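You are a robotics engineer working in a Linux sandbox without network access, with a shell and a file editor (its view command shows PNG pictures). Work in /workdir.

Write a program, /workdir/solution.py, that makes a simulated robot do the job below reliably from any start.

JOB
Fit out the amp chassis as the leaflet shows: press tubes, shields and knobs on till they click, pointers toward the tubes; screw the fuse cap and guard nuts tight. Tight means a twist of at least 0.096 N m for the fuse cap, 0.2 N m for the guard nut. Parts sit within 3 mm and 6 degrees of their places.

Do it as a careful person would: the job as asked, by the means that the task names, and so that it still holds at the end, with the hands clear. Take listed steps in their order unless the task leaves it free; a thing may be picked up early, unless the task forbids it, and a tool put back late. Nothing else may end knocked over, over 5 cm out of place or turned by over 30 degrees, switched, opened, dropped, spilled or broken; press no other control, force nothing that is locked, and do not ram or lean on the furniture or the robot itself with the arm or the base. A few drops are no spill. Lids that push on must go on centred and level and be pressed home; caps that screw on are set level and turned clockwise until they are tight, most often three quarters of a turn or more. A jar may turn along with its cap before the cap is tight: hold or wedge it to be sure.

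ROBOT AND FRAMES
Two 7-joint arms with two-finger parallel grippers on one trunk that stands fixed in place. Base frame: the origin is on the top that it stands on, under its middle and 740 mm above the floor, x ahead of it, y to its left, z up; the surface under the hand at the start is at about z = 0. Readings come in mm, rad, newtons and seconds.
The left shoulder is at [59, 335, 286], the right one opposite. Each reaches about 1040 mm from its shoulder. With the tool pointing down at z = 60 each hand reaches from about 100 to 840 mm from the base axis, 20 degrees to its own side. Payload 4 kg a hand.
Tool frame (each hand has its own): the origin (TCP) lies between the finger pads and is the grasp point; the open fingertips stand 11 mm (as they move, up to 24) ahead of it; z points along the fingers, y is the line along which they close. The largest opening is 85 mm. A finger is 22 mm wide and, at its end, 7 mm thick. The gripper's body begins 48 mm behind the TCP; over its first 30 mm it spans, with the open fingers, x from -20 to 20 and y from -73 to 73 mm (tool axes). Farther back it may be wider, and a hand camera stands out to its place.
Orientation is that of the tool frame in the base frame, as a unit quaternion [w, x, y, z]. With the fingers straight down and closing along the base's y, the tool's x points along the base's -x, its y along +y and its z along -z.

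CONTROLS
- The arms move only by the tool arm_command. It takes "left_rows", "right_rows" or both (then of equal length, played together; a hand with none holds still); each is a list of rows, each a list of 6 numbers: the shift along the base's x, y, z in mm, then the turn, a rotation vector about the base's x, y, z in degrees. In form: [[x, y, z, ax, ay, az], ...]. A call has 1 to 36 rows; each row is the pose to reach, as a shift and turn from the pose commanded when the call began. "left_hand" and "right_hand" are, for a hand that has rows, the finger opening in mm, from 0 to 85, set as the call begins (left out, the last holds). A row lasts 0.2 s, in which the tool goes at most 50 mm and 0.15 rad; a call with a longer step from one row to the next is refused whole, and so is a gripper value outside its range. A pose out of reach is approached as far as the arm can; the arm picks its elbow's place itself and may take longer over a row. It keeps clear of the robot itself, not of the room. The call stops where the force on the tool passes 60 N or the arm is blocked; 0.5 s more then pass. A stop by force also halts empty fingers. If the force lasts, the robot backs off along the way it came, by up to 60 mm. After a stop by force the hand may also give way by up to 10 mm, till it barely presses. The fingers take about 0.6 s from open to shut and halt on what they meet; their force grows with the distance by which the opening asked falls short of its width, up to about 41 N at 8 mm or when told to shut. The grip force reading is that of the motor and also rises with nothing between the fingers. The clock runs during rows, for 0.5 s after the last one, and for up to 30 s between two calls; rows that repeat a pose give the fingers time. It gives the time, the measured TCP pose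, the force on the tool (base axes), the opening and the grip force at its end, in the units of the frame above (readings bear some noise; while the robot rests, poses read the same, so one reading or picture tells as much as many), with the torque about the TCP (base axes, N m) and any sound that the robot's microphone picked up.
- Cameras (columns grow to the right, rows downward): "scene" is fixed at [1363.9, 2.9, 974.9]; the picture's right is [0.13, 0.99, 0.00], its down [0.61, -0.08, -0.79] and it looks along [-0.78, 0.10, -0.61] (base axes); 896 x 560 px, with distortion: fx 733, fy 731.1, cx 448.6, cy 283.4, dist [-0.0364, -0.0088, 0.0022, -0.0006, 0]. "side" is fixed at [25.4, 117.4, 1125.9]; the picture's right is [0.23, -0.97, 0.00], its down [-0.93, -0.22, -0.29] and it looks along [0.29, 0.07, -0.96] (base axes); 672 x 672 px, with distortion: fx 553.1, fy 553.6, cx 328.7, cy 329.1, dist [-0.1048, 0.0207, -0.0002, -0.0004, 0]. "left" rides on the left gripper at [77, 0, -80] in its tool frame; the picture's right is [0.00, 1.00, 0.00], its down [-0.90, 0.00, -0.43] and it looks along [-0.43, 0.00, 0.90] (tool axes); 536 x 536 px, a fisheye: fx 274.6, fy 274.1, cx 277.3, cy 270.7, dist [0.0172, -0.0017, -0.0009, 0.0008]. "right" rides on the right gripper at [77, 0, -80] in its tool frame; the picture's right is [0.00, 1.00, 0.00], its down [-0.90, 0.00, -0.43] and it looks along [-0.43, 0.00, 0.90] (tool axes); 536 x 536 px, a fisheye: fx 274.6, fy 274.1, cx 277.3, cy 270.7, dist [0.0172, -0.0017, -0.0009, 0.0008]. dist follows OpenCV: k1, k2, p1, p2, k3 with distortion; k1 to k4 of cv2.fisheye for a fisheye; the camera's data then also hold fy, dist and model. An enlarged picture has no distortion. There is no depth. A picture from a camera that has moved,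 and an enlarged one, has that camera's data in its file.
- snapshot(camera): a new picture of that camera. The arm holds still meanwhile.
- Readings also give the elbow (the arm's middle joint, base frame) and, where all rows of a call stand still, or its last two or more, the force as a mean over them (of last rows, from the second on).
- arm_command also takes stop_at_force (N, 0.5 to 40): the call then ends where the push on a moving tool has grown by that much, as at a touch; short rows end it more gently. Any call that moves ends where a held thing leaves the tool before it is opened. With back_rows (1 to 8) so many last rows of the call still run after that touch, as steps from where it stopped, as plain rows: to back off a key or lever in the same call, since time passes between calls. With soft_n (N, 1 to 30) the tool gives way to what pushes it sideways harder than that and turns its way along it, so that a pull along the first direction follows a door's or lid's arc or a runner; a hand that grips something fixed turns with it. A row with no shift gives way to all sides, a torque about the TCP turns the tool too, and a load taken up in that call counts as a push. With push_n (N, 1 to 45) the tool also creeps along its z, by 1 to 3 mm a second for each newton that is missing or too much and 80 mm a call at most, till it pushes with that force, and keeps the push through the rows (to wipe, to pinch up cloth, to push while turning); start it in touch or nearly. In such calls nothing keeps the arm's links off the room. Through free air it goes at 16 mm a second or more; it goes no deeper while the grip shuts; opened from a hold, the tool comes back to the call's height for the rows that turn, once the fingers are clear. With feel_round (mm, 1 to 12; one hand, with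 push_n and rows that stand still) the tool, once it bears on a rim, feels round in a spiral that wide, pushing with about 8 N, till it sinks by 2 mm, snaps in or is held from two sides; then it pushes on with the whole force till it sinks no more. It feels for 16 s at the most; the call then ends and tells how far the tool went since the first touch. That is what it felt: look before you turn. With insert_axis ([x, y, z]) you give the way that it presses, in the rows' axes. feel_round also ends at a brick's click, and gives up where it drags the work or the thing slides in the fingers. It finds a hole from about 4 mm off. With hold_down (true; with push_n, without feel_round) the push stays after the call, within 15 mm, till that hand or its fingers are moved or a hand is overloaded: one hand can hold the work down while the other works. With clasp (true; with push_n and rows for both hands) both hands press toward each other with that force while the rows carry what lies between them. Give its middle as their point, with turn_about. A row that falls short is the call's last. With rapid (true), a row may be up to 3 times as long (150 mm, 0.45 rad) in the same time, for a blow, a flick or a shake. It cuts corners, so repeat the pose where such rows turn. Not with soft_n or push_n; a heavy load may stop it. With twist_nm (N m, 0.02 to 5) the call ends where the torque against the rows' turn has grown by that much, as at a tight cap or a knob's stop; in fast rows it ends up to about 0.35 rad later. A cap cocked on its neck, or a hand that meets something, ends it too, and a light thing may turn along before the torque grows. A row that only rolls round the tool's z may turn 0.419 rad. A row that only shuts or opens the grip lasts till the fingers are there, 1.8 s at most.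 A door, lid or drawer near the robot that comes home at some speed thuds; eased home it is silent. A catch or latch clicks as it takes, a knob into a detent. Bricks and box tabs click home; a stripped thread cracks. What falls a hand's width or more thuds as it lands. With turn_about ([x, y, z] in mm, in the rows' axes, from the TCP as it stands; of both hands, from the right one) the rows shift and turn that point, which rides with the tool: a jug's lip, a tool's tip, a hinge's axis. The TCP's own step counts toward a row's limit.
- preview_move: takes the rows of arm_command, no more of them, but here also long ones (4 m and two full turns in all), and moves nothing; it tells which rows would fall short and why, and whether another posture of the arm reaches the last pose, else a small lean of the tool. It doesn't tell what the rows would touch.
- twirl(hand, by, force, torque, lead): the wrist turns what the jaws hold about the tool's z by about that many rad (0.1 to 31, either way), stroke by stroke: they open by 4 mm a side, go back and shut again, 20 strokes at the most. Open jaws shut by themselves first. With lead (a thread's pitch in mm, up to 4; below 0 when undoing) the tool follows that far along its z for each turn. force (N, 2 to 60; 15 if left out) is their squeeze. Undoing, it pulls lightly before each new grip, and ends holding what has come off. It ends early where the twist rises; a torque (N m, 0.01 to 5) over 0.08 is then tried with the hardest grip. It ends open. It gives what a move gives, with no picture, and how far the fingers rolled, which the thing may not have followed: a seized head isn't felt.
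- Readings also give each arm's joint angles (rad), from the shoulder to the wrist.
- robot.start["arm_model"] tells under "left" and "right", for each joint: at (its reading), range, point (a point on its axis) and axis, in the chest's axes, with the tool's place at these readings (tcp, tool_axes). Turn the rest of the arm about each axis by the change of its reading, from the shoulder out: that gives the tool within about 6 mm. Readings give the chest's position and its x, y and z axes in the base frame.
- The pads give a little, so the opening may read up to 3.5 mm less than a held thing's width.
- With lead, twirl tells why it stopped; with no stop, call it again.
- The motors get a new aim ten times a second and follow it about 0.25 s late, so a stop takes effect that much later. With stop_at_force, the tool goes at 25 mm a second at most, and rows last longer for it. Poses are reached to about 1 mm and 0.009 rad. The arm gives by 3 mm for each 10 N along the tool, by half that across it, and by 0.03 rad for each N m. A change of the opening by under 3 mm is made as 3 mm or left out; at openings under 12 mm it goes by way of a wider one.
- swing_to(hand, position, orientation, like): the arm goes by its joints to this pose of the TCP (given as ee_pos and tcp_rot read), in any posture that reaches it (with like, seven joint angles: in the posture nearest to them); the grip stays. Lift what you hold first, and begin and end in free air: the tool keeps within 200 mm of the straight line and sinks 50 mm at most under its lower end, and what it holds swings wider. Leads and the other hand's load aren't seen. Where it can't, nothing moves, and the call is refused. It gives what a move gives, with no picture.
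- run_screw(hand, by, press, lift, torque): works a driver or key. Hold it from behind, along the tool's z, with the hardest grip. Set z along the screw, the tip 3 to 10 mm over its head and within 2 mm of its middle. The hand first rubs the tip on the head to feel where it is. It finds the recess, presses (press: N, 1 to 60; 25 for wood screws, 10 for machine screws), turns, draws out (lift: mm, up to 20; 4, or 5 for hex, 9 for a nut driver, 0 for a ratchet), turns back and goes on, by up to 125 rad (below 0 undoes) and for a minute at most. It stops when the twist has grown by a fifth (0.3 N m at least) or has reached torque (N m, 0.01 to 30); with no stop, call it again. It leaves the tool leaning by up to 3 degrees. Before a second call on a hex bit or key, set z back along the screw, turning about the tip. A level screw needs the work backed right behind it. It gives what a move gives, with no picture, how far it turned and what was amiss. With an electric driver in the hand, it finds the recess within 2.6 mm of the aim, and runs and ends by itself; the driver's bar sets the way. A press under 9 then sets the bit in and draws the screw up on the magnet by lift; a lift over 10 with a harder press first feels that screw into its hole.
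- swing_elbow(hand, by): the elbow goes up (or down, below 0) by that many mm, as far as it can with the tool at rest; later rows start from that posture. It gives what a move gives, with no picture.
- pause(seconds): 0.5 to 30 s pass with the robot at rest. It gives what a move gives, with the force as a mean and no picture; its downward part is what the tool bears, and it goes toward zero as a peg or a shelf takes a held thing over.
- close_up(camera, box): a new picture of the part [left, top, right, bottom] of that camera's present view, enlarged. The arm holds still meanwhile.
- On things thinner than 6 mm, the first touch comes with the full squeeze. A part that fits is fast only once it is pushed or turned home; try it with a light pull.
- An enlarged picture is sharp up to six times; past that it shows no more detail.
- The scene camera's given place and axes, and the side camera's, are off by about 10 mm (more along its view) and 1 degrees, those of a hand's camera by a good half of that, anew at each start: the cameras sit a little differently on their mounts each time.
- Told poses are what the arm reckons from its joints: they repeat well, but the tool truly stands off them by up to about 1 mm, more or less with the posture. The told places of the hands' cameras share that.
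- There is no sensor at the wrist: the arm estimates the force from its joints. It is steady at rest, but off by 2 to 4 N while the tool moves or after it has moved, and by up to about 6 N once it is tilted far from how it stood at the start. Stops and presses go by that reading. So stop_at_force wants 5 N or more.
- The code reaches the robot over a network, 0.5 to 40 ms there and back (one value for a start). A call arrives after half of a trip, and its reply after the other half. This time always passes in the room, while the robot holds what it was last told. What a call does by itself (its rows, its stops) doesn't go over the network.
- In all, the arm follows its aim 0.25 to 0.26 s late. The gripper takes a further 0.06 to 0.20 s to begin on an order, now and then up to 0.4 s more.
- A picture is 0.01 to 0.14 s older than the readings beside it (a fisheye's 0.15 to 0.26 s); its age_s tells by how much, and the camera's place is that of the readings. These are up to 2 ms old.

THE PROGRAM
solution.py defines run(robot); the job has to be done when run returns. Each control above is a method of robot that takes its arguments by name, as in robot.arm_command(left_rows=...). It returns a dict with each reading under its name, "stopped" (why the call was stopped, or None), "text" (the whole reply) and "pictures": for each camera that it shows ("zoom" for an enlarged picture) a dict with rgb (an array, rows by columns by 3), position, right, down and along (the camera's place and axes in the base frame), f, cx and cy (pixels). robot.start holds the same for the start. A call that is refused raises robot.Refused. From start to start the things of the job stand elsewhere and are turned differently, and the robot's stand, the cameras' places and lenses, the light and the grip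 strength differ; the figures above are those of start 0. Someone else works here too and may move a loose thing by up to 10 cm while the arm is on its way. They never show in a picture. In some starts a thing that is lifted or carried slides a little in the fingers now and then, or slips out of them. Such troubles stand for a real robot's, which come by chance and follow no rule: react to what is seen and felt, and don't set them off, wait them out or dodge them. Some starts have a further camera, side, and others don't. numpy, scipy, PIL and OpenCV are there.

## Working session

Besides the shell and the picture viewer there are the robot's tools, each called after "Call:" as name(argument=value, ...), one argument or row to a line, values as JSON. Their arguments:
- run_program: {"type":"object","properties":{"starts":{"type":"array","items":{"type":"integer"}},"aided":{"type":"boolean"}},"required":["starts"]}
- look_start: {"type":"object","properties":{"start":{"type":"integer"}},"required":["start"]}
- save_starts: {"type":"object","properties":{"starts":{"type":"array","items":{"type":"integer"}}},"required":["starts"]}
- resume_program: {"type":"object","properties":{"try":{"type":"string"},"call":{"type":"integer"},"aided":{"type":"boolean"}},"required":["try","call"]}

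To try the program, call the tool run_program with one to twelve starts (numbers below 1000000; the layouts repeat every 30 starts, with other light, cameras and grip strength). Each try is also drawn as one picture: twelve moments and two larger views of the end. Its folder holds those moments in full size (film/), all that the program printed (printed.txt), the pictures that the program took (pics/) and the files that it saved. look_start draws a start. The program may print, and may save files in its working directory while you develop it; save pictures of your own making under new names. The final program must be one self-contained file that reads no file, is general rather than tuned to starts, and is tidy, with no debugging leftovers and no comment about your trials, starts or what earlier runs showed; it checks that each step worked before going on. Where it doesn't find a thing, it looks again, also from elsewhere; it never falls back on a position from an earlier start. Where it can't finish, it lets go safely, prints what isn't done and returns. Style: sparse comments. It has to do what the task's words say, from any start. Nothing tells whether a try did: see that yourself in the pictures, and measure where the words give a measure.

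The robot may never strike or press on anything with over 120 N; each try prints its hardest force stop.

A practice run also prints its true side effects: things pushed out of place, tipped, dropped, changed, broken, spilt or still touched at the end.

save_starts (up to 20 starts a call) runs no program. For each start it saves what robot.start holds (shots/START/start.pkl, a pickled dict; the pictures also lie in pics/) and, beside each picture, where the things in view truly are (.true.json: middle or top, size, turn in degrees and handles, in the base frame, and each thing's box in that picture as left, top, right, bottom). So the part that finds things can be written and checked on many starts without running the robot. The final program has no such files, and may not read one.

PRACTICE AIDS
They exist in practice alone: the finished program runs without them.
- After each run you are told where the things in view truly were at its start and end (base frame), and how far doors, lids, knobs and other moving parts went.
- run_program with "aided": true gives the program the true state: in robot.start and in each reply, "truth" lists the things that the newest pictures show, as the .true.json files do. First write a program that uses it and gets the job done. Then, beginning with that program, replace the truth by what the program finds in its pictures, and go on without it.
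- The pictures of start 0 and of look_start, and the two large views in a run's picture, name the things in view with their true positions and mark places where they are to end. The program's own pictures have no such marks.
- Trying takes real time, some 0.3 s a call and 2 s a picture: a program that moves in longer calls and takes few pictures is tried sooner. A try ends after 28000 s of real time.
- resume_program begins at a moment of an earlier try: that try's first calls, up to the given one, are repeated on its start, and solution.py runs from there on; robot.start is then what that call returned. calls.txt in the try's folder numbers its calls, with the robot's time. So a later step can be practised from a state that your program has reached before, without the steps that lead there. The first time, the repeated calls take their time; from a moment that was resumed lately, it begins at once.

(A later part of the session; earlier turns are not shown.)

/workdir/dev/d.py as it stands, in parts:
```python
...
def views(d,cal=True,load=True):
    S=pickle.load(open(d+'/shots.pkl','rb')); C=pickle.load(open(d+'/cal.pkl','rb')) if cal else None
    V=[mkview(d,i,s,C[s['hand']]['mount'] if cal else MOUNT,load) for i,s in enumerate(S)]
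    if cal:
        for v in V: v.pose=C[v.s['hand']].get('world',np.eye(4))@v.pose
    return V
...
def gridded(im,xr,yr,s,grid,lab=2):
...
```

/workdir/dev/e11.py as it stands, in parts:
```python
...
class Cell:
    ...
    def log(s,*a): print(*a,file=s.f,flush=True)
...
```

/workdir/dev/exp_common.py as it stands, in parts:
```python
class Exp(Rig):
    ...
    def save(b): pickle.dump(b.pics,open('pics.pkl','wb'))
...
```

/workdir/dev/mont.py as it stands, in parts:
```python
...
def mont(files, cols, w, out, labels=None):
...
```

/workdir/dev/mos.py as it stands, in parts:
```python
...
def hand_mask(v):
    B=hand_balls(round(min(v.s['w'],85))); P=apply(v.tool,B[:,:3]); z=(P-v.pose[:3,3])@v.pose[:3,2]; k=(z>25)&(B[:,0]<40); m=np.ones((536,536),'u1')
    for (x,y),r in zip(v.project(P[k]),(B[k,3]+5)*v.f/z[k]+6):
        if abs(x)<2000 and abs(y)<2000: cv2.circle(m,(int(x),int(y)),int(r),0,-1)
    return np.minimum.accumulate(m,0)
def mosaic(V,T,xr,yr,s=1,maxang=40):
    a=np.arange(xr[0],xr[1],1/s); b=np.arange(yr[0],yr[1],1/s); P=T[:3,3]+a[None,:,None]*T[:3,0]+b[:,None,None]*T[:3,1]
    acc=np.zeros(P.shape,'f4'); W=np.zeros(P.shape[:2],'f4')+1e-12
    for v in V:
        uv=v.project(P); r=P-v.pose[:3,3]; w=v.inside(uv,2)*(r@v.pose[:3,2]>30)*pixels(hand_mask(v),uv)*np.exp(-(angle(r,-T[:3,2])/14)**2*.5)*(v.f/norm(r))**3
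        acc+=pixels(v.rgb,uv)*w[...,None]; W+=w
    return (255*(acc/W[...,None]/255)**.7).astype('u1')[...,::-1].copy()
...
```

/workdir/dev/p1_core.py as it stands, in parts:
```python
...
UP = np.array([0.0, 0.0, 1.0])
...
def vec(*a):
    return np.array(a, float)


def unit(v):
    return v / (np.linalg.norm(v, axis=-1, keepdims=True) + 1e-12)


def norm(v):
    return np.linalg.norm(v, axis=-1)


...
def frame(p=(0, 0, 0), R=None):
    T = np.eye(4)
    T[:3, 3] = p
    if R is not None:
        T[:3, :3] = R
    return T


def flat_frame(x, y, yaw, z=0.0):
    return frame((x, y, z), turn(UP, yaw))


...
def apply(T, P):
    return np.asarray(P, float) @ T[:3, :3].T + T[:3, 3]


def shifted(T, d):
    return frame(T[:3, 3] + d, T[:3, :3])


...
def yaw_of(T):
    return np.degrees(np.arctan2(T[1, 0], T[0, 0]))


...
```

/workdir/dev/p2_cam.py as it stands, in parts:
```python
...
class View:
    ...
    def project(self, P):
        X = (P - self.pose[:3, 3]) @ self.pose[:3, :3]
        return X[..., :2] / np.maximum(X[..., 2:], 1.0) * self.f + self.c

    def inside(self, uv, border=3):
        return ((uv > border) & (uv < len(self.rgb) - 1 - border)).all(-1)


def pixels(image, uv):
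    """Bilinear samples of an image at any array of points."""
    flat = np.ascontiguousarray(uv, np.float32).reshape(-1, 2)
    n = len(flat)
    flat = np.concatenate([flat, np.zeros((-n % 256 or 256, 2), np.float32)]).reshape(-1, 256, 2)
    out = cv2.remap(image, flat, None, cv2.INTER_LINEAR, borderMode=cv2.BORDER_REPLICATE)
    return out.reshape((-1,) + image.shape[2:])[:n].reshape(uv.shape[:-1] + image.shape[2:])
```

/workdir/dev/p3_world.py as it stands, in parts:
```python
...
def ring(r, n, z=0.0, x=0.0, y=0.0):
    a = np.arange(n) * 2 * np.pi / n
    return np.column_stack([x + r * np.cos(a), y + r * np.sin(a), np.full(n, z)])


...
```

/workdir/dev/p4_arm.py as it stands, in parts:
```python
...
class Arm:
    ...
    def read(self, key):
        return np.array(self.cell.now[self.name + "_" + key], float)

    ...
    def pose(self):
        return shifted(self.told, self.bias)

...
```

View /workdir/view/a.png

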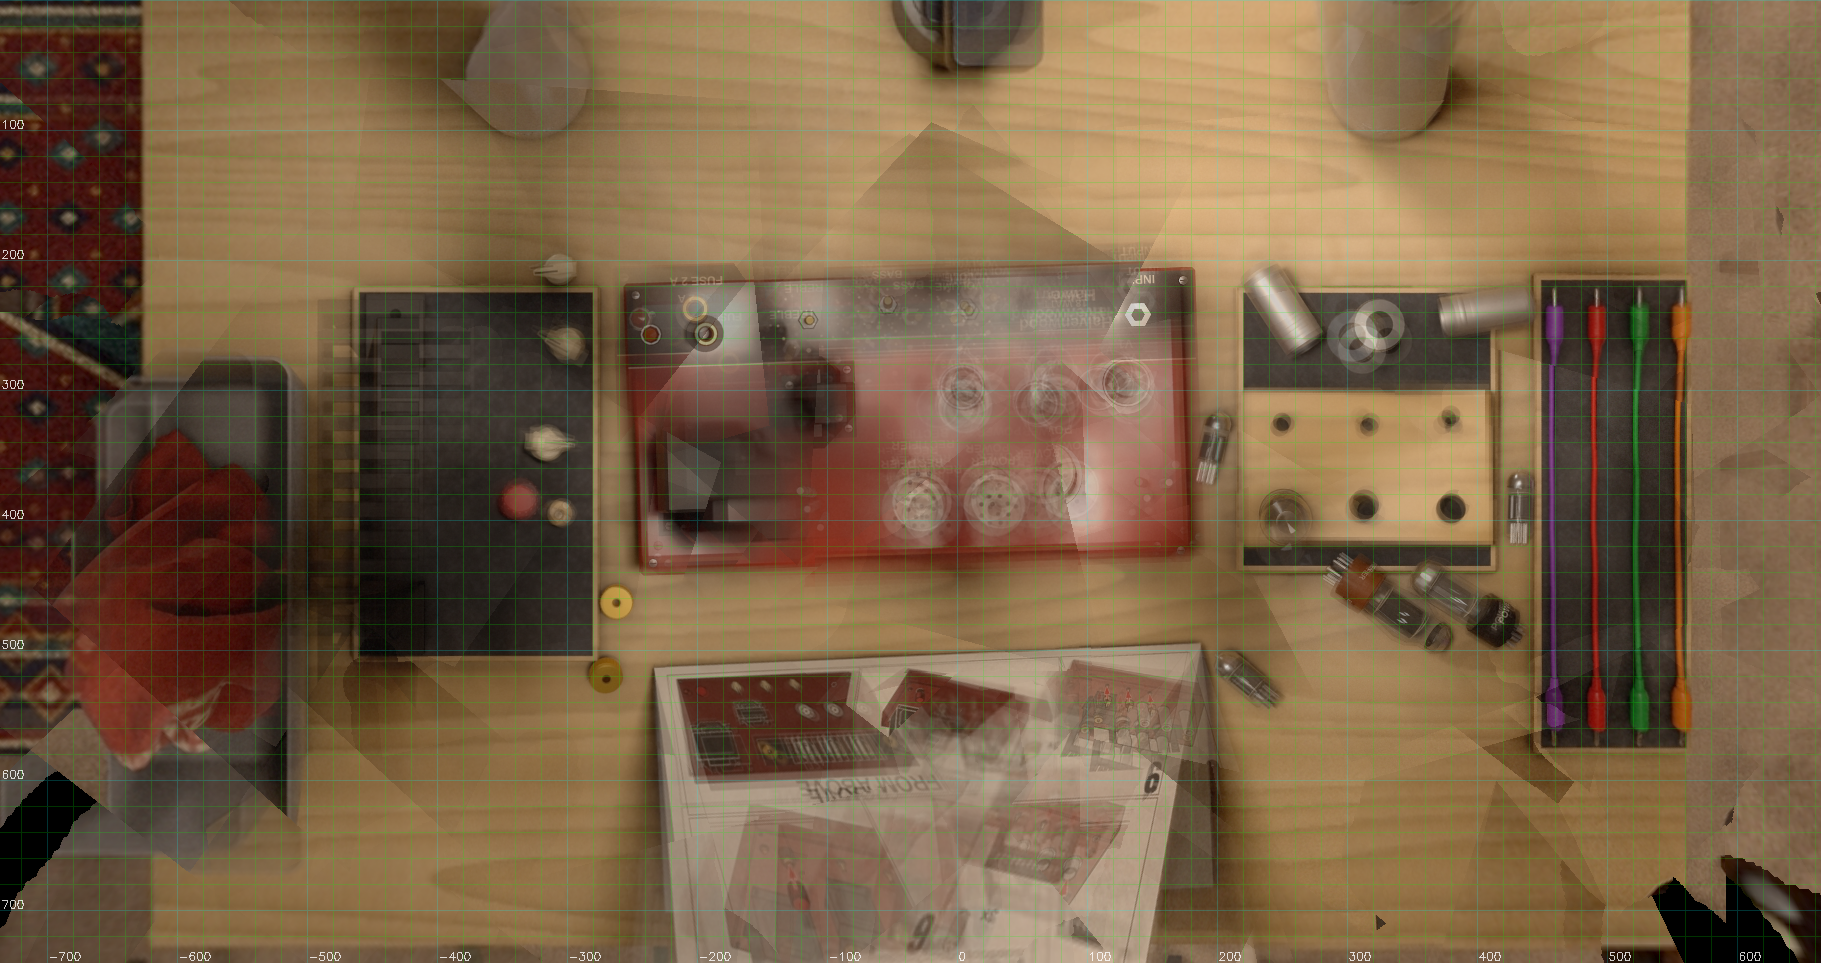

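```bash
cd /workdir; cat > /tmp/c.py <<'E'
exec(open('/workdir/dev/mos.py').read().split("if __name__=='__main__':\n    n=")[0])
DB=pickle.load(open('/workdir/dev/db1.pkl','rb')); M=[]; M2=[]
for n,d in enumerate(RUNS):
    V=[v for v in views(d) if v.s['tag'] in('survey','tube guard','power tube','rectifier tube')]; f=[p for p in DB[d] if p['kind']=='fuse'][0]; CH=pickle.load(open(d+'/cal.pkl','rb'))['CH']; o=f['c'][:2]-(70,-275)
    print(n,o,f['yaw'],(CH[:2,3]-o).round(),round(yaw_of(CH)),end=' | ')
    T=frame((*o,8),np.array([[0,1,0],[1,0,0],[0,0,1.]])); yr=(-220,430); xr=(-700,680)
    M.append(mosaic(V,T,xr,yr,.7))
np.save('/tmp/M.npy',np.array(M))
cv2.imwrite('/workdir/view/a.png',gridded(cv2.resize(np.mean(M,0).astype('u1'),None,fx=2,fy=2,interpolation=cv2.INTER_CUBIC),xr,yr,1.4,20,5))
E
time python3 /tmp/c.py
```

```text
0 [325.  70.] -90.0 [0. 0.] 0 | 1 [325. -80.] -90.0 [0. 0.] 0 | 2 [275.  70.] -90.0 [-0. -0.] 0 | 3 [325. -30.] -90.0 [-4. -6.] 2 | 4 [ 325. -180.] -90.0 [ 0. -0.] 0 | 5 [335.  12.] -90.0 [-6.  1.] -1 | 6 [325. -80.] -90.0 [0. 0.] 0 | 7 [325.  20.] -90.0 [6. 7.] 1 | 8 [325.  20.] -90.0 [ 0. -0.] 0 | 9 [ 332. -193.] -91.0 [-7. 13.] 0 | 10 [325. -80.] -90.0 [ 0. -0.] 0 | 11 [335. -82.] -94.0 [ 5. -6.] 1 | 12 [325. 120.] -90.0 [10. -2.] 0 | 13 [275. -30.] -90.0 [ 4. -1.] 0 | 14 [325. -80.] -90.0 [19.  9.] 0 | 15 [275.  20.] -90.0 [-4. -6.] -3 | 16 [325. 120.] -90.0 [-0.  0.] 0 | 17 [325. -80.] -90.0 [21.  0.] -5 | 18 [275.  70.] -90.0 [-0.  0.] 0 | 19 [275. -30.] -90.0 [-0. -0.] 0 | 20 [ 325. -180.] -90.0 [15.  9.] -2 | 21 [325. -30.] -90.0 [-0. -0.] 0 | 22 [ 325. -180.] -90.0 [  8. -12.] 0 | 23 [325.  20.] -90.0 [11. -4.] -4 | 24 [275. 170.] -90.0 [-22. -16.] 0 | 25 [331.  58.] -91.0 [-6. 12.] 0 | 26 [325.  20.] -90.0 [-0. -0.] 0 | 27 [333. -93.]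 -89.0 [-1. -0.] 179 | 28 [325. -80.] -90.0 [ 7. 13.] 1 | 29 [325. -80.] -90.0 [ 0. -0.] 0 | 
real	1m33.202s
user	1m29.102s
sys	0m3.256s
```

View /workdir/view/a.png

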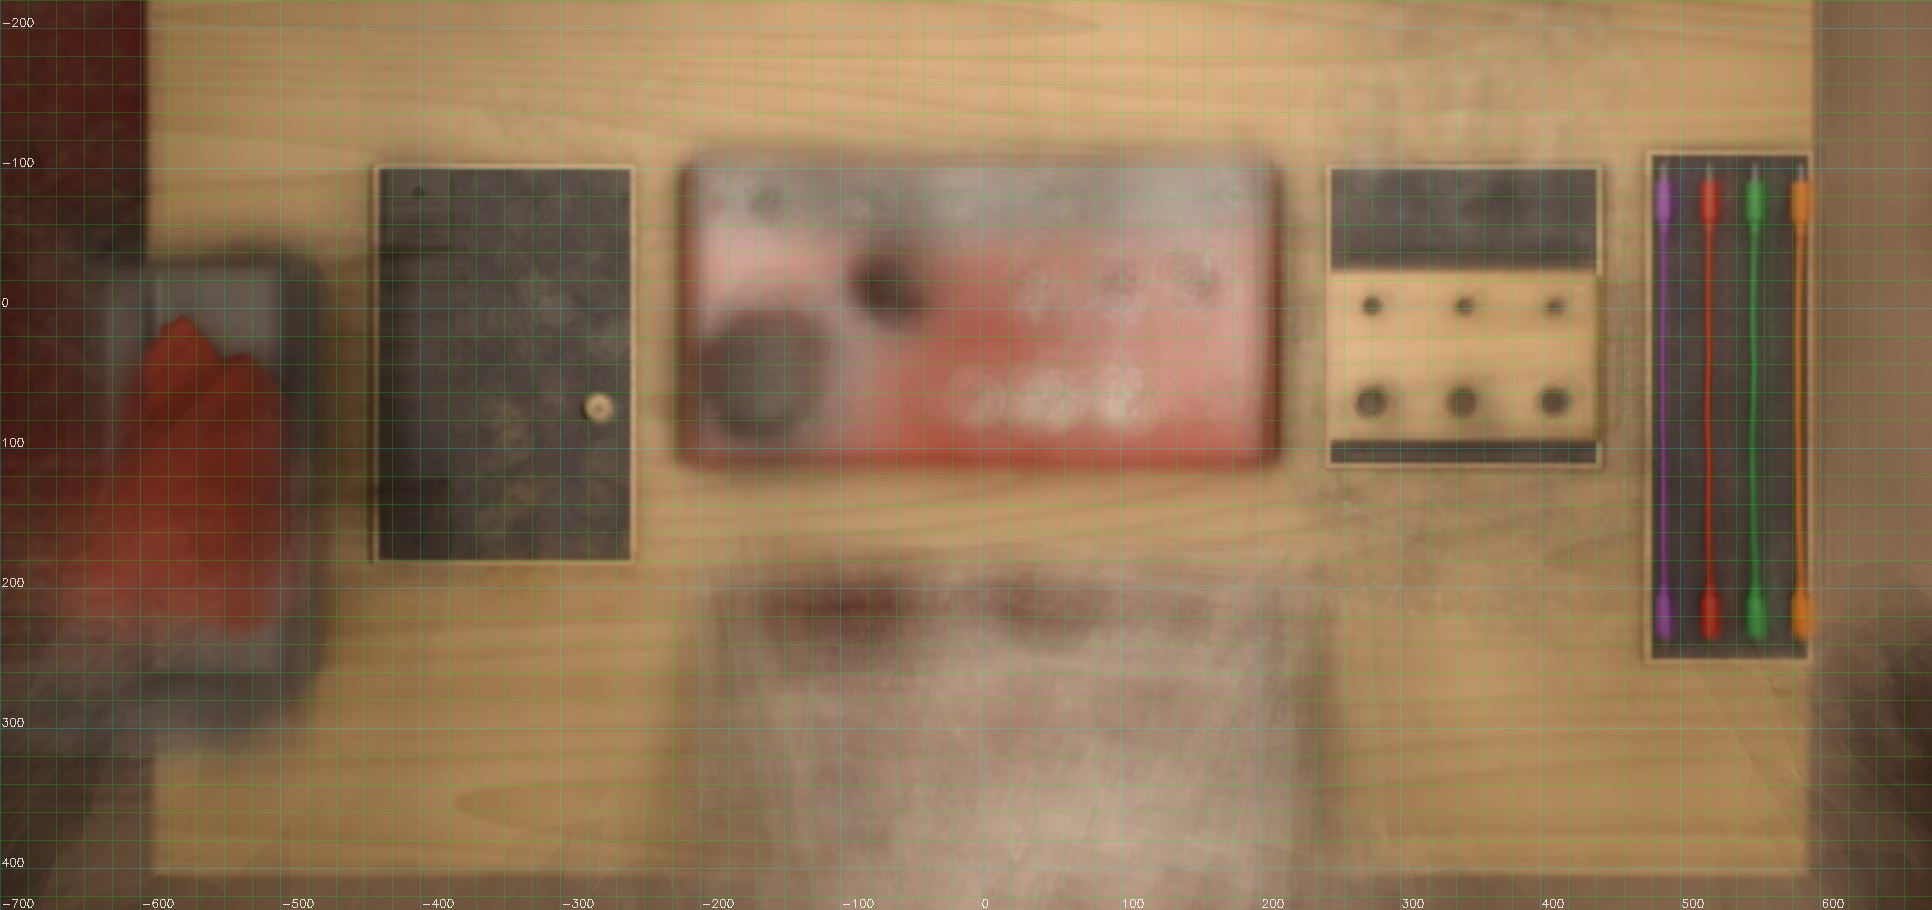

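```bash
cd /workdir; cat > /tmp/c.py <<'E'
exec(open('/workdir/dev/mos.py').read().split("if __name__=='__main__':\n    n=")[0])
DB=pickle.load(open('/workdir/dev/db1.pkl','rb')); d=RUNS[8]; o=vec(325,20)
V=[v for v in views(d) if v.s['tag'] in('survey','tube guard','start') and v.s['hand']=='right']
def draw(im,v,P,c,closed=True):
    cv2.polylines(im,[(v.project(np.array(P,float)+[*o,0])*16).astype('i4')],closed,c,1,cv2.LINE_AA,4)
ims=[]
for v in V[1:9]:
    im=(255*(v.rgb[...,::-1]/255)**.65).astype('u1').copy()
    for z,c in((80,(0,255,0)),(0,(255,255,0))): draw(im,v,[(-25,-480,z),(285,-480,z),(285,-600,z),(-25,-600,z)],c)
    ims.append(im)
mont(ims,4,480,'/workdir/view/a.png',[v.i for v in V[1:9]])
E
time python3 /tmp/c.py
```

```text
real	0m1.457s
user	0m1.304s
sys	0m0.135s
```

View /workdir/view/a.png

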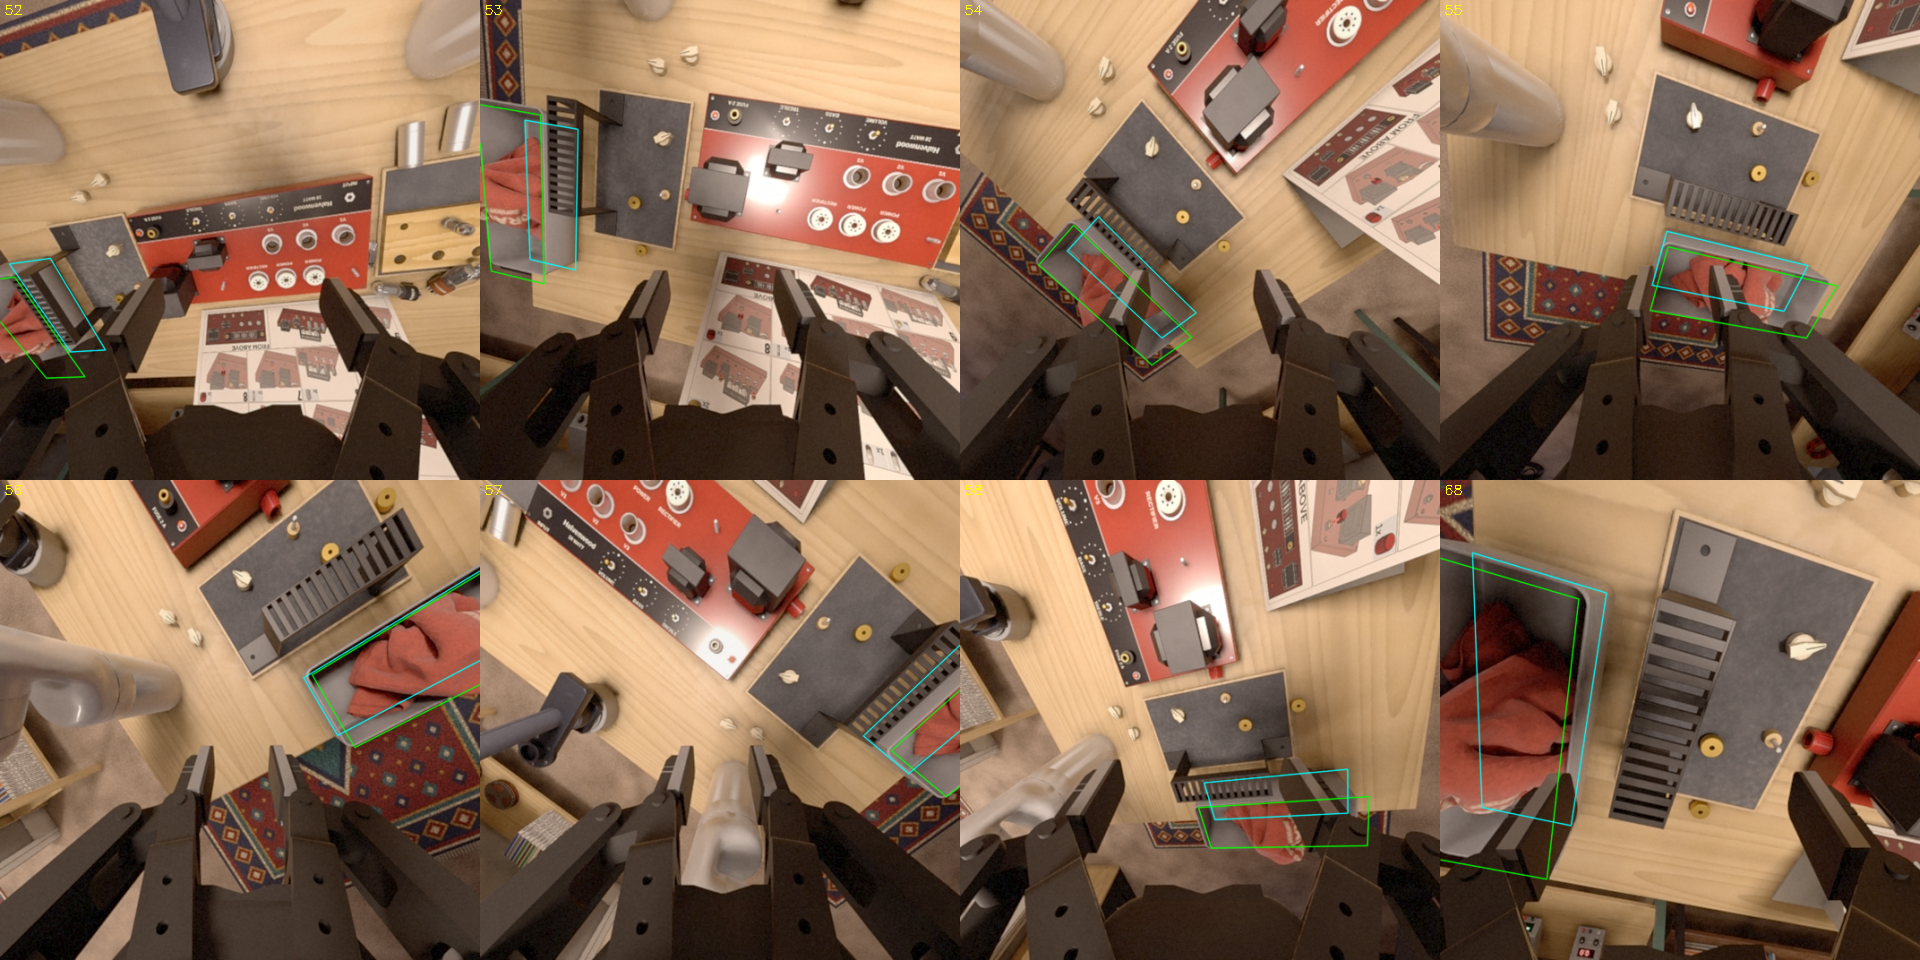

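```bash
cd /workdir; cat > dev/fixfit.py <<'E'
exec(open('/workdir/dev/mos.py').read().split("if __name__=='__main__':\n    n=")[0])
def seg(a,b,n): a,b=vec(*a),vec(*b); return a+(b-a)*np.linspace(.04,.96,n)[:,None],np.tile(unit(b-a),(n,1))
def poly(P,n=14,skip=()): L=[seg(P[i],P[(i+1)%len(P)],n) for i in range(len(P)) if i not in skip]; return np.vstack([l[0] for l in L]),np.vstack([l[1] for l in L])
def rect(a,b,z,**k): return poly([(-a,-b,z),(a,-b,z),(a,b,z),(-a,b,z)],**k)
def circ(x,y,z,r): R=ring(1,10); return R*r+(x,y,z),np.cross(UP,R)
def cat(*L): return np.vstack([l[0] for l in L]),np.vstack([l[1] for l in L])
def rev(l): return l[0],-l[1]
# counter-clockwise outlines; feature rises toward the outside
FIX={'right tray':((40,-340),lambda s:rect(*s),[140,90,8],(1,0,0),24,6),
     'left tray':((5,345),lambda s:cat(rect(*s[:3],skip=(0,2)),seg((-s[0],-s[1],s[2]),(-40,-s[1],s[2]),8),seg((-40,s[1],s[2]),(-s[0],s[1],s[2]),8),*[circ(x,s[9]+y,s[3],r) for x,r in((s[4],s[6]),(s[5],s[7])) for y in(-s[8],0,s[8])],rev(seg((s[10],90,s[3]),(s[10],-90,s[3]),10)),rev(seg((s[11],-90,s[3]),(s[11],90,s[3]),10))),[105,95,8,26,-5,62,6.5,10.5,65,0,-30,88],(1,0,0),24,6),
     'cable tray':((70,534),lambda s:rect(*s),[180,56,8],(1,0,0),24,6),
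     'bin':((125,-540),lambda s:rect(*s),[155,65,75],(1.5,0,-1.5),30,8),
     'leaflet':((190,20),lambda s:poly([(0,s[0],s[1]),(0,-s[0],s[1]),(s[2],-s[0],s[3]),(s[2],s[0],s[3])],20),[208,3,140,268],(1.5,0,-2),45,12)}
def prepv(v):
    v.l=np.log(v.rgb.astype('f4')+12); v.hm=hand_mask(v)
def proj(v,T,P,D):
    W=apply(T,P); uv=v.project(W); t=unit(v.project(apply(T,P+D*.5))-uv); z=(W-v.pose[:3,3])@v.pose[:3,2]
    return uv,np.stack([-t[:,1],t[:,0]],-1),v.inside(uv,8)&(z>60)&(pixels(v.hm,uv)>0),z/v.f
def fit(V,name,o,shape=None,T=None):
    c,fn,s0,w,R,A=FIX[name]; s0=np.array(s0 if shape is None else shape,float); P,D=fn(s0); T0=flat_frame(o[0]+c[0],o[1]+c[1],0) if T is None else T
    V=[v for v in V if proj(v,T0,P,D)[2].mean()>.2]
    for v in V: v.g=v.l@np.array(w,'f4')
    if T is None:
        sh=np.stack(np.meshgrid(*[np.arange(-R,R+1,3.)]*2,[0.]),-1).reshape(-1,3); yaws=np.arange(-A,A+.1,1.5); sc=np.zeros((len(yaws),len(sh)))
        for v in sorted(V,key=lambda v:-proj(v,T0,P,D)[2].mean())[:10]:
            b=cv2.GaussianBlur(v.g,(0,0),1.5); gr=np.dstack([cv2.Sobel(b,-1,1,0),cv2.Sobel(b,-1,0,1)])/8; gr/=norm(gr)[...,None]+.03; gr*=v.hm[...,None]
            for i,y in enumerate(yaws):
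                T=T0@flat_frame(0,0,y); _,n,ok,_=proj(v,T,P,D); u=v.project(apply(T,P[ok])+sh[:,None]); sc[i]+=(np.sum(pixels(gr,u)*n[ok],-1)*v.inside(u)).sum(1)
        i,j=np.unravel_index(sc.argmax(),sc.shape); T=shifted(T0@flat_frame(0,0,yaws[i]),sh[j])
    for v in V: v.g=cv2.GaussianBlur(v.g,(0,0),.7)
    for wmm in (5,2.5):
        obs=[]
        for v in V:
            uv,n,ok,mm=proj(v,T,P,D); s=np.linspace(-1,1,25)*np.maximum(wmm/mm,2.5)[:,None]; at=uv[:,None]+n[:,None]*s[...,None]; g=pixels(v.g,at+n[:,None]*.7)-pixels(v.g,at-n[:,None]*.7); k=g.argmax(1)
            ok&=(g.max(1)>.12)&(k>0)&(k<24); obs.append((v,ok,at[np.arange(len(k)),k],n))
        def res(x,s=s0,T=T): W=apply(T@flat_frame(*x),fn(s)[0]); return np.concatenate([np.sum((v.project(W[ok])-m[ok])*n[ok],-1) for v,ok,m,n in obs])
        r=least_squares(res,np.zeros(3),loss='cauchy',f_scale=wmm/4); Tn=T@flat_frame(*r.x)
        if wmm<3: rs=least_squares(lambda x:np.r_[res(x[:3],x[3:]),(x[3:]-s0)*.1],np.r_[r.x,s0],loss='cauchy',f_scale=.7,max_nfev=12).x[3:]
        T=Tn
    return T,rs,np.median(abs(r.fun)),len(r.fun)
if __name__=='__main__':
    DB=pickle.load(open('/workdir/dev/db1.pkl','rb')); out={}; SH={k:[] for k in FIX}; shapes=pickle.load(open('/tmp/shapes.pkl','rb')) if os.path.exists('/tmp/shapes.pkl') else {}
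    for n,d in list(enumerate(RUNS))[:int(sys.argv[1])]:
        V=views(d); [prepv(v) for v in V]; f=[p for p in DB[d] if p['kind']=='fuse'][0]; o=f['c'][:2]-(70,-275); o=vec(25+50*round((o[0]-25)/50),20+50*round((o[1]-20)/50)); out[d]={}; line=f'{n:2d}'
        for name in FIX:
            T,s,e,m=fit(V,name,o,shapes.get(name)); out[d][name]=T; SH[name].append(s); x,y=T[:2,3]-o-FIX[name][0]; line+=f' | {x:5.1f} {y:5.1f} {yaw_of(T):5.1f} e{e:.2f}'
        print(line,flush=True)
    for k in SH: print(k,np.median(SH[k],0),np.std(SH[k],0))
    pickle.dump({k:np.median(SH[k],0) for k in SH},open('/tmp/shapes.pkl','wb')); pickle.dump(out,open('/workdir/dev/fix.pkl','wb'))
E
rm -f /tmp/shapes.pkl; time python3 dev/fixfit.py 5 | tail -5; python3 dev/fixfit.py 5|tail -5;  python3 dev/fixfit.py 30
```

```text
right tray [139.65  89.63   8.03] [0.13 0.12 0.12]
left tray [104.84  94.58   7.87  22.98  -4.98  62.16   6.07  10.2   65.02   0.09 -30.35  88.48] [0.11 0.22 0.19 0.16 0.08 0.06 0.2  0.17 0.1  0.03 0.12 0.24]
cable tray [179.78  55.73   7.89] [0.27 0.19 0.26]
bin [152.01  64.06  81.55] [0.69 0.99 1.45]
leaflet [210.12   4.49 148.1  266.54] [0.58 0.63 1.29 0.48]
right tray [139.64  89.64   8.01] [0.13 0.12 0.13]
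left tray [104.84  94.57   7.89  22.79  -5.    62.18   6.23  10.27  65.03   0.06 -30.25  88.52] [0.11 0.21 0.19 0.13 0.11 0.04 0.21 0.18 0.05 0.04 0.1  0.26]
cable tray [179.8   55.72   7.87] [0.27 0.17 0.27]
bin [151.29  64.38  81.37] [0.7  0.94 0.91]
leaflet [210.4    4.73 149.26 266.46] [0.27 0.19 0.71 0.42]
 0 |  -0.1   0.2  -0.0 e0.28 |   0.3   0.3  -0.1 e0.45 |   0.7   1.5  -0.1 e0.63 |  -9.8   6.1   0.0 e0.50 | -13.9  20.8  -4.6 e0.24
 1 |  -0.1   0.1  -0.0 e0.31 |   1.4   0.1  -0.2 e0.62 |   2.5   1.0  -0.2 e0.61 |  -8.9   5.2  -0.0 e0.54 |  -2.7 -30.9   1.8 e0.40
 2 |  -0.6   0.3  -0.1 e0.24 |   0.3  -0.3  -0.1 e0.43 |   0.6   0.7  -0.0 e0.38 |  -9.8  16.6  -0.3 e0.43 |   3.1 -18.8  -2.8 e0.19
 3 |  -0.7  -0.4  -0.1 e0.22 |  -0.2  -0.1   0.0 e0.32 |   0.1   1.0  -0.0 e0.23 | -10.3   5.5  -0.4 e0.34 |  -9.9 -12.8   2.5 e0.21
 4 |  -0.2  -0.3   0.0 e0.42 |   0.5  -0.1  -0.2 e0.40 |   0.9   0.8  -0.1 e0.25 | -10.1   3.8  -0.2 e0.48 |  -6.3 -20.6  -2.8 e0.23
 5 |   9.9  -7.6  -0.2 e0.39 |   6.1  -1.3  -1.4 e0.35 |  10.8  -1.8  -1.4 e0.24 |  -9.8   4.0  -0.4 e0.76 | -28.5 -14.4  -1.3 e0.21
 6 |  -1.2  -1.4   0.1 e0.67 |   0.0   0.2  -0.1 e0.41 |   0.3   1.0   0.0 e0.40 |  -9.2   3.3   0.2 e0.55 |  -7.7  -4.5  -2.4 e0.31
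 7 |   0.3   0.1  -0.0 e0.29 |   7.1  -7.1  -1.6 e0.39 |   0.3   0.8   0.0 e0.33 | -10.1   5.6  -0.1 e0.57 |   8.1   4.6   1.3 e0.31
 8 |  -0.0  -0.1   0.1 e0.27 |   0.3  -0.5  -0.1 e0.37 |   0.7   0.3  -0.1 e0.23 | -10.0   6.0  -0.1 e0.60 | -27.6  42.4   0.4 e0.25
 9 |   5.3 -12.2  -1.1 e0.35 |  -0.1   0.3  -0.1 e0.39 |   0.1   1.6   0.0 e0.22 |  -9.9  13.0  -0.4 e0.62 |  -7.6   0.8   2.0 e0.24
10 |  -0.2  -0.0  -0.1 e0.27 |   0.5   0.4   0.0 e0.60 |   1.0   2.1   0.1 e0.33 | -10.0   5.0  -0.1 e0.43 |  14.3  13.2  -0.7 e0.26
11 |   6.1   0.4  -3.8 e0.41 |  -0.3  -1.0  -0.0 e0.63 |  -0.0  -0.2   0.0 e0.50 | -10.5   5.7  -0.1 e0.69 |  -7.4  18.6  -6.4 e0.23
12 |  -1.1   0.2  -0.1 e0.29 |  -0.5  -0.2   0.0 e0.42 |  -0.3   0.9   0.0 e0.27 | -11.0   6.0  -0.1 e0.76 |  -6.2  27.6   4.2 e0.22
13 |  -0.4   0.4  -0.0 e0.31 |  -7.7   0.6   0.5 e0.41 |  -0.7   1.5   0.1 e0.38 | -10.4   6.6   0.1 e0.51 | -21.6 -35.6   8.9 e0.20
14 |  -0.8  -0.1  -0.1 e0.39 |   0.3  -0.6  -0.1 e0.42 |   0.9   0.6  -0.1 e0.31 | -10.6   4.3  -0.3 e0.63 |  -3.8 -39.6   1.1 e0.21
15 |   0.0  -0.2  -0.1 e0.33 |  -0.5  -0.4  -1.2 e0.42 |   0.5   0.7  -0.1 e0.34 | -10.7   7.0   1.1 e0.76 | -29.4 -27.5   0.8 e0.39
16 |  -0.1   0.3  -0.0 e0.39 |  -0.2   0.1   0.0 e0.38 |  -0.2   1.5   0.0 e0.32 | -10.0   6.4  -0.0 e0.53 | -20.5   0.5   8.7 e0.23
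17 |   0.8   0.4  -0.0 e0.29 |   2.5  -5.9   1.5 e0.42 |  -2.8  -3.1   1.5 e0.42 |  -8.8   5.9  -0.1 e0.26 | -19.7 -13.5  -1.1 e0.33
18 |  -0.6   0.2  -0.0 e0.31 |  -0.2   0.2  -0.0 e0.40 |  -0.2   1.2  -0.0 e0.23 | -10.6   6.4  -0.2 e0.43 |   7.9 -19.7  -0.0 e0.19
19 |  -1.3   0.2  -0.2 e0.31 |  -0.1  -0.2  -0.0 e0.32 |  -0.2   0.8  -0.0 e0.21 | -11.3   5.8  -0.1 e0.51 |   1.0  21.5  -1.5 e0.20
20 |  -0.9  -0.3  -0.0 e0.24 |  -0.6  -0.3  -0.0 e0.32 |  -0.5   0.8  -0.0 e0.22 | -10.7   6.1   0.0 e0.61 | -12.0 -20.8   1.9 e0.20
21 |   0.0  -0.3  -0.3 e0.82 |   0.5  -0.1  -0.1 e0.52 |   1.1   0.9  -0.1 e0.38 | -11.5   7.0  -0.6 e0.77 |   3.9   9.5  -0.8 e0.35
22 |   0.1   0.1   0.0 e0.23 |   6.0 -11.7   0.3 e0.53 |  -0.1   1.2  -0.0 e0.42 |  -9.7   6.2   0.4 e0.48 |   3.8  15.2  -0.7 e0.39
23 |   0.1  -0.5  -0.1 e0.30 |   0.0  -0.3  -0.1 e0.36 |   0.2   0.8   0.1 e0.30 |  -9.3   4.9  -0.1 e0.84 |  -8.6  41.2   6.8 e0.21
24 |   0.3   0.1  -0.0 e0.30 |  -0.4  -0.3   0.0 e0.42 |  -0.7   0.4   0.0 e0.34 |  -9.3   6.0  -0.0 e0.30 | -13.8 -30.7  -3.7 e0.21
25 |   5.1 -11.2  -0.7 e0.33 |  -0.1  -0.2   0.1 e0.73 |  -0.1  -7.3  -0.1 e0.67 |  -9.2   6.5  -0.2 e0.62 | -19.0  -0.7  -2.0 e0.42
26 |  -0.2  -0.5   0.0 e0.40 |  -0.0   0.0  -0.0 e0.37 |   0.1   1.1   0.0 e0.22 | -10.2   5.2   0.1 e0.63 | -11.6 -10.6   3.2 e0.26
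27 |   8.7 -13.0   0.9 e0.42 |  -0.6   0.2   0.0 e0.31 |  -0.5   1.1  -0.0 e0.16 |  -8.9  11.1   0.5 e0.70 | -16.1 -13.2  -3.6 e0.20
28 |  -0.4   0.1  -0.2 e0.34 |   0.2  -0.7  -0.0 e0.41 |   0.3   0.1  -0.1 e0.20 | -10.5   5.6  -0.3 e0.30 | -30.5   6.6  -4.2 e0.21
29 |  -1.9  -1.4   0.0 e0.86 |  -0.3  -0.6  -0.0 e0.40 |  -0.4   0.2  -0.1 e0.40 |  -9.8   3.5  -0.1 e0.59 |  -7.0   4.5  -3.9 e0.23
right tray [139.64  89.69   8.  ] [0.17 0.13 0.27]
left tray [104.79  94.75   8.03  22.93  -4.96  62.03   6.36  10.35  64.98   0.03 -30.26  88.31] [0.15 0.14 0.26 0.21 0.07 0.08 0.19 0.16 0.1  0.1  0.11 0.19]
cable tray [179.53  55.74   8.14] [0.29 0.15 0.36]
bin [150.91  64.09  82.95] [0.75 0.85 1.28]
leaflet [210.61   4.71 150.27 266.13] [0.31 0.47 1.29 0.89]
real	0m15.844s
user	0m15.170s
sys	0m0.645s
```

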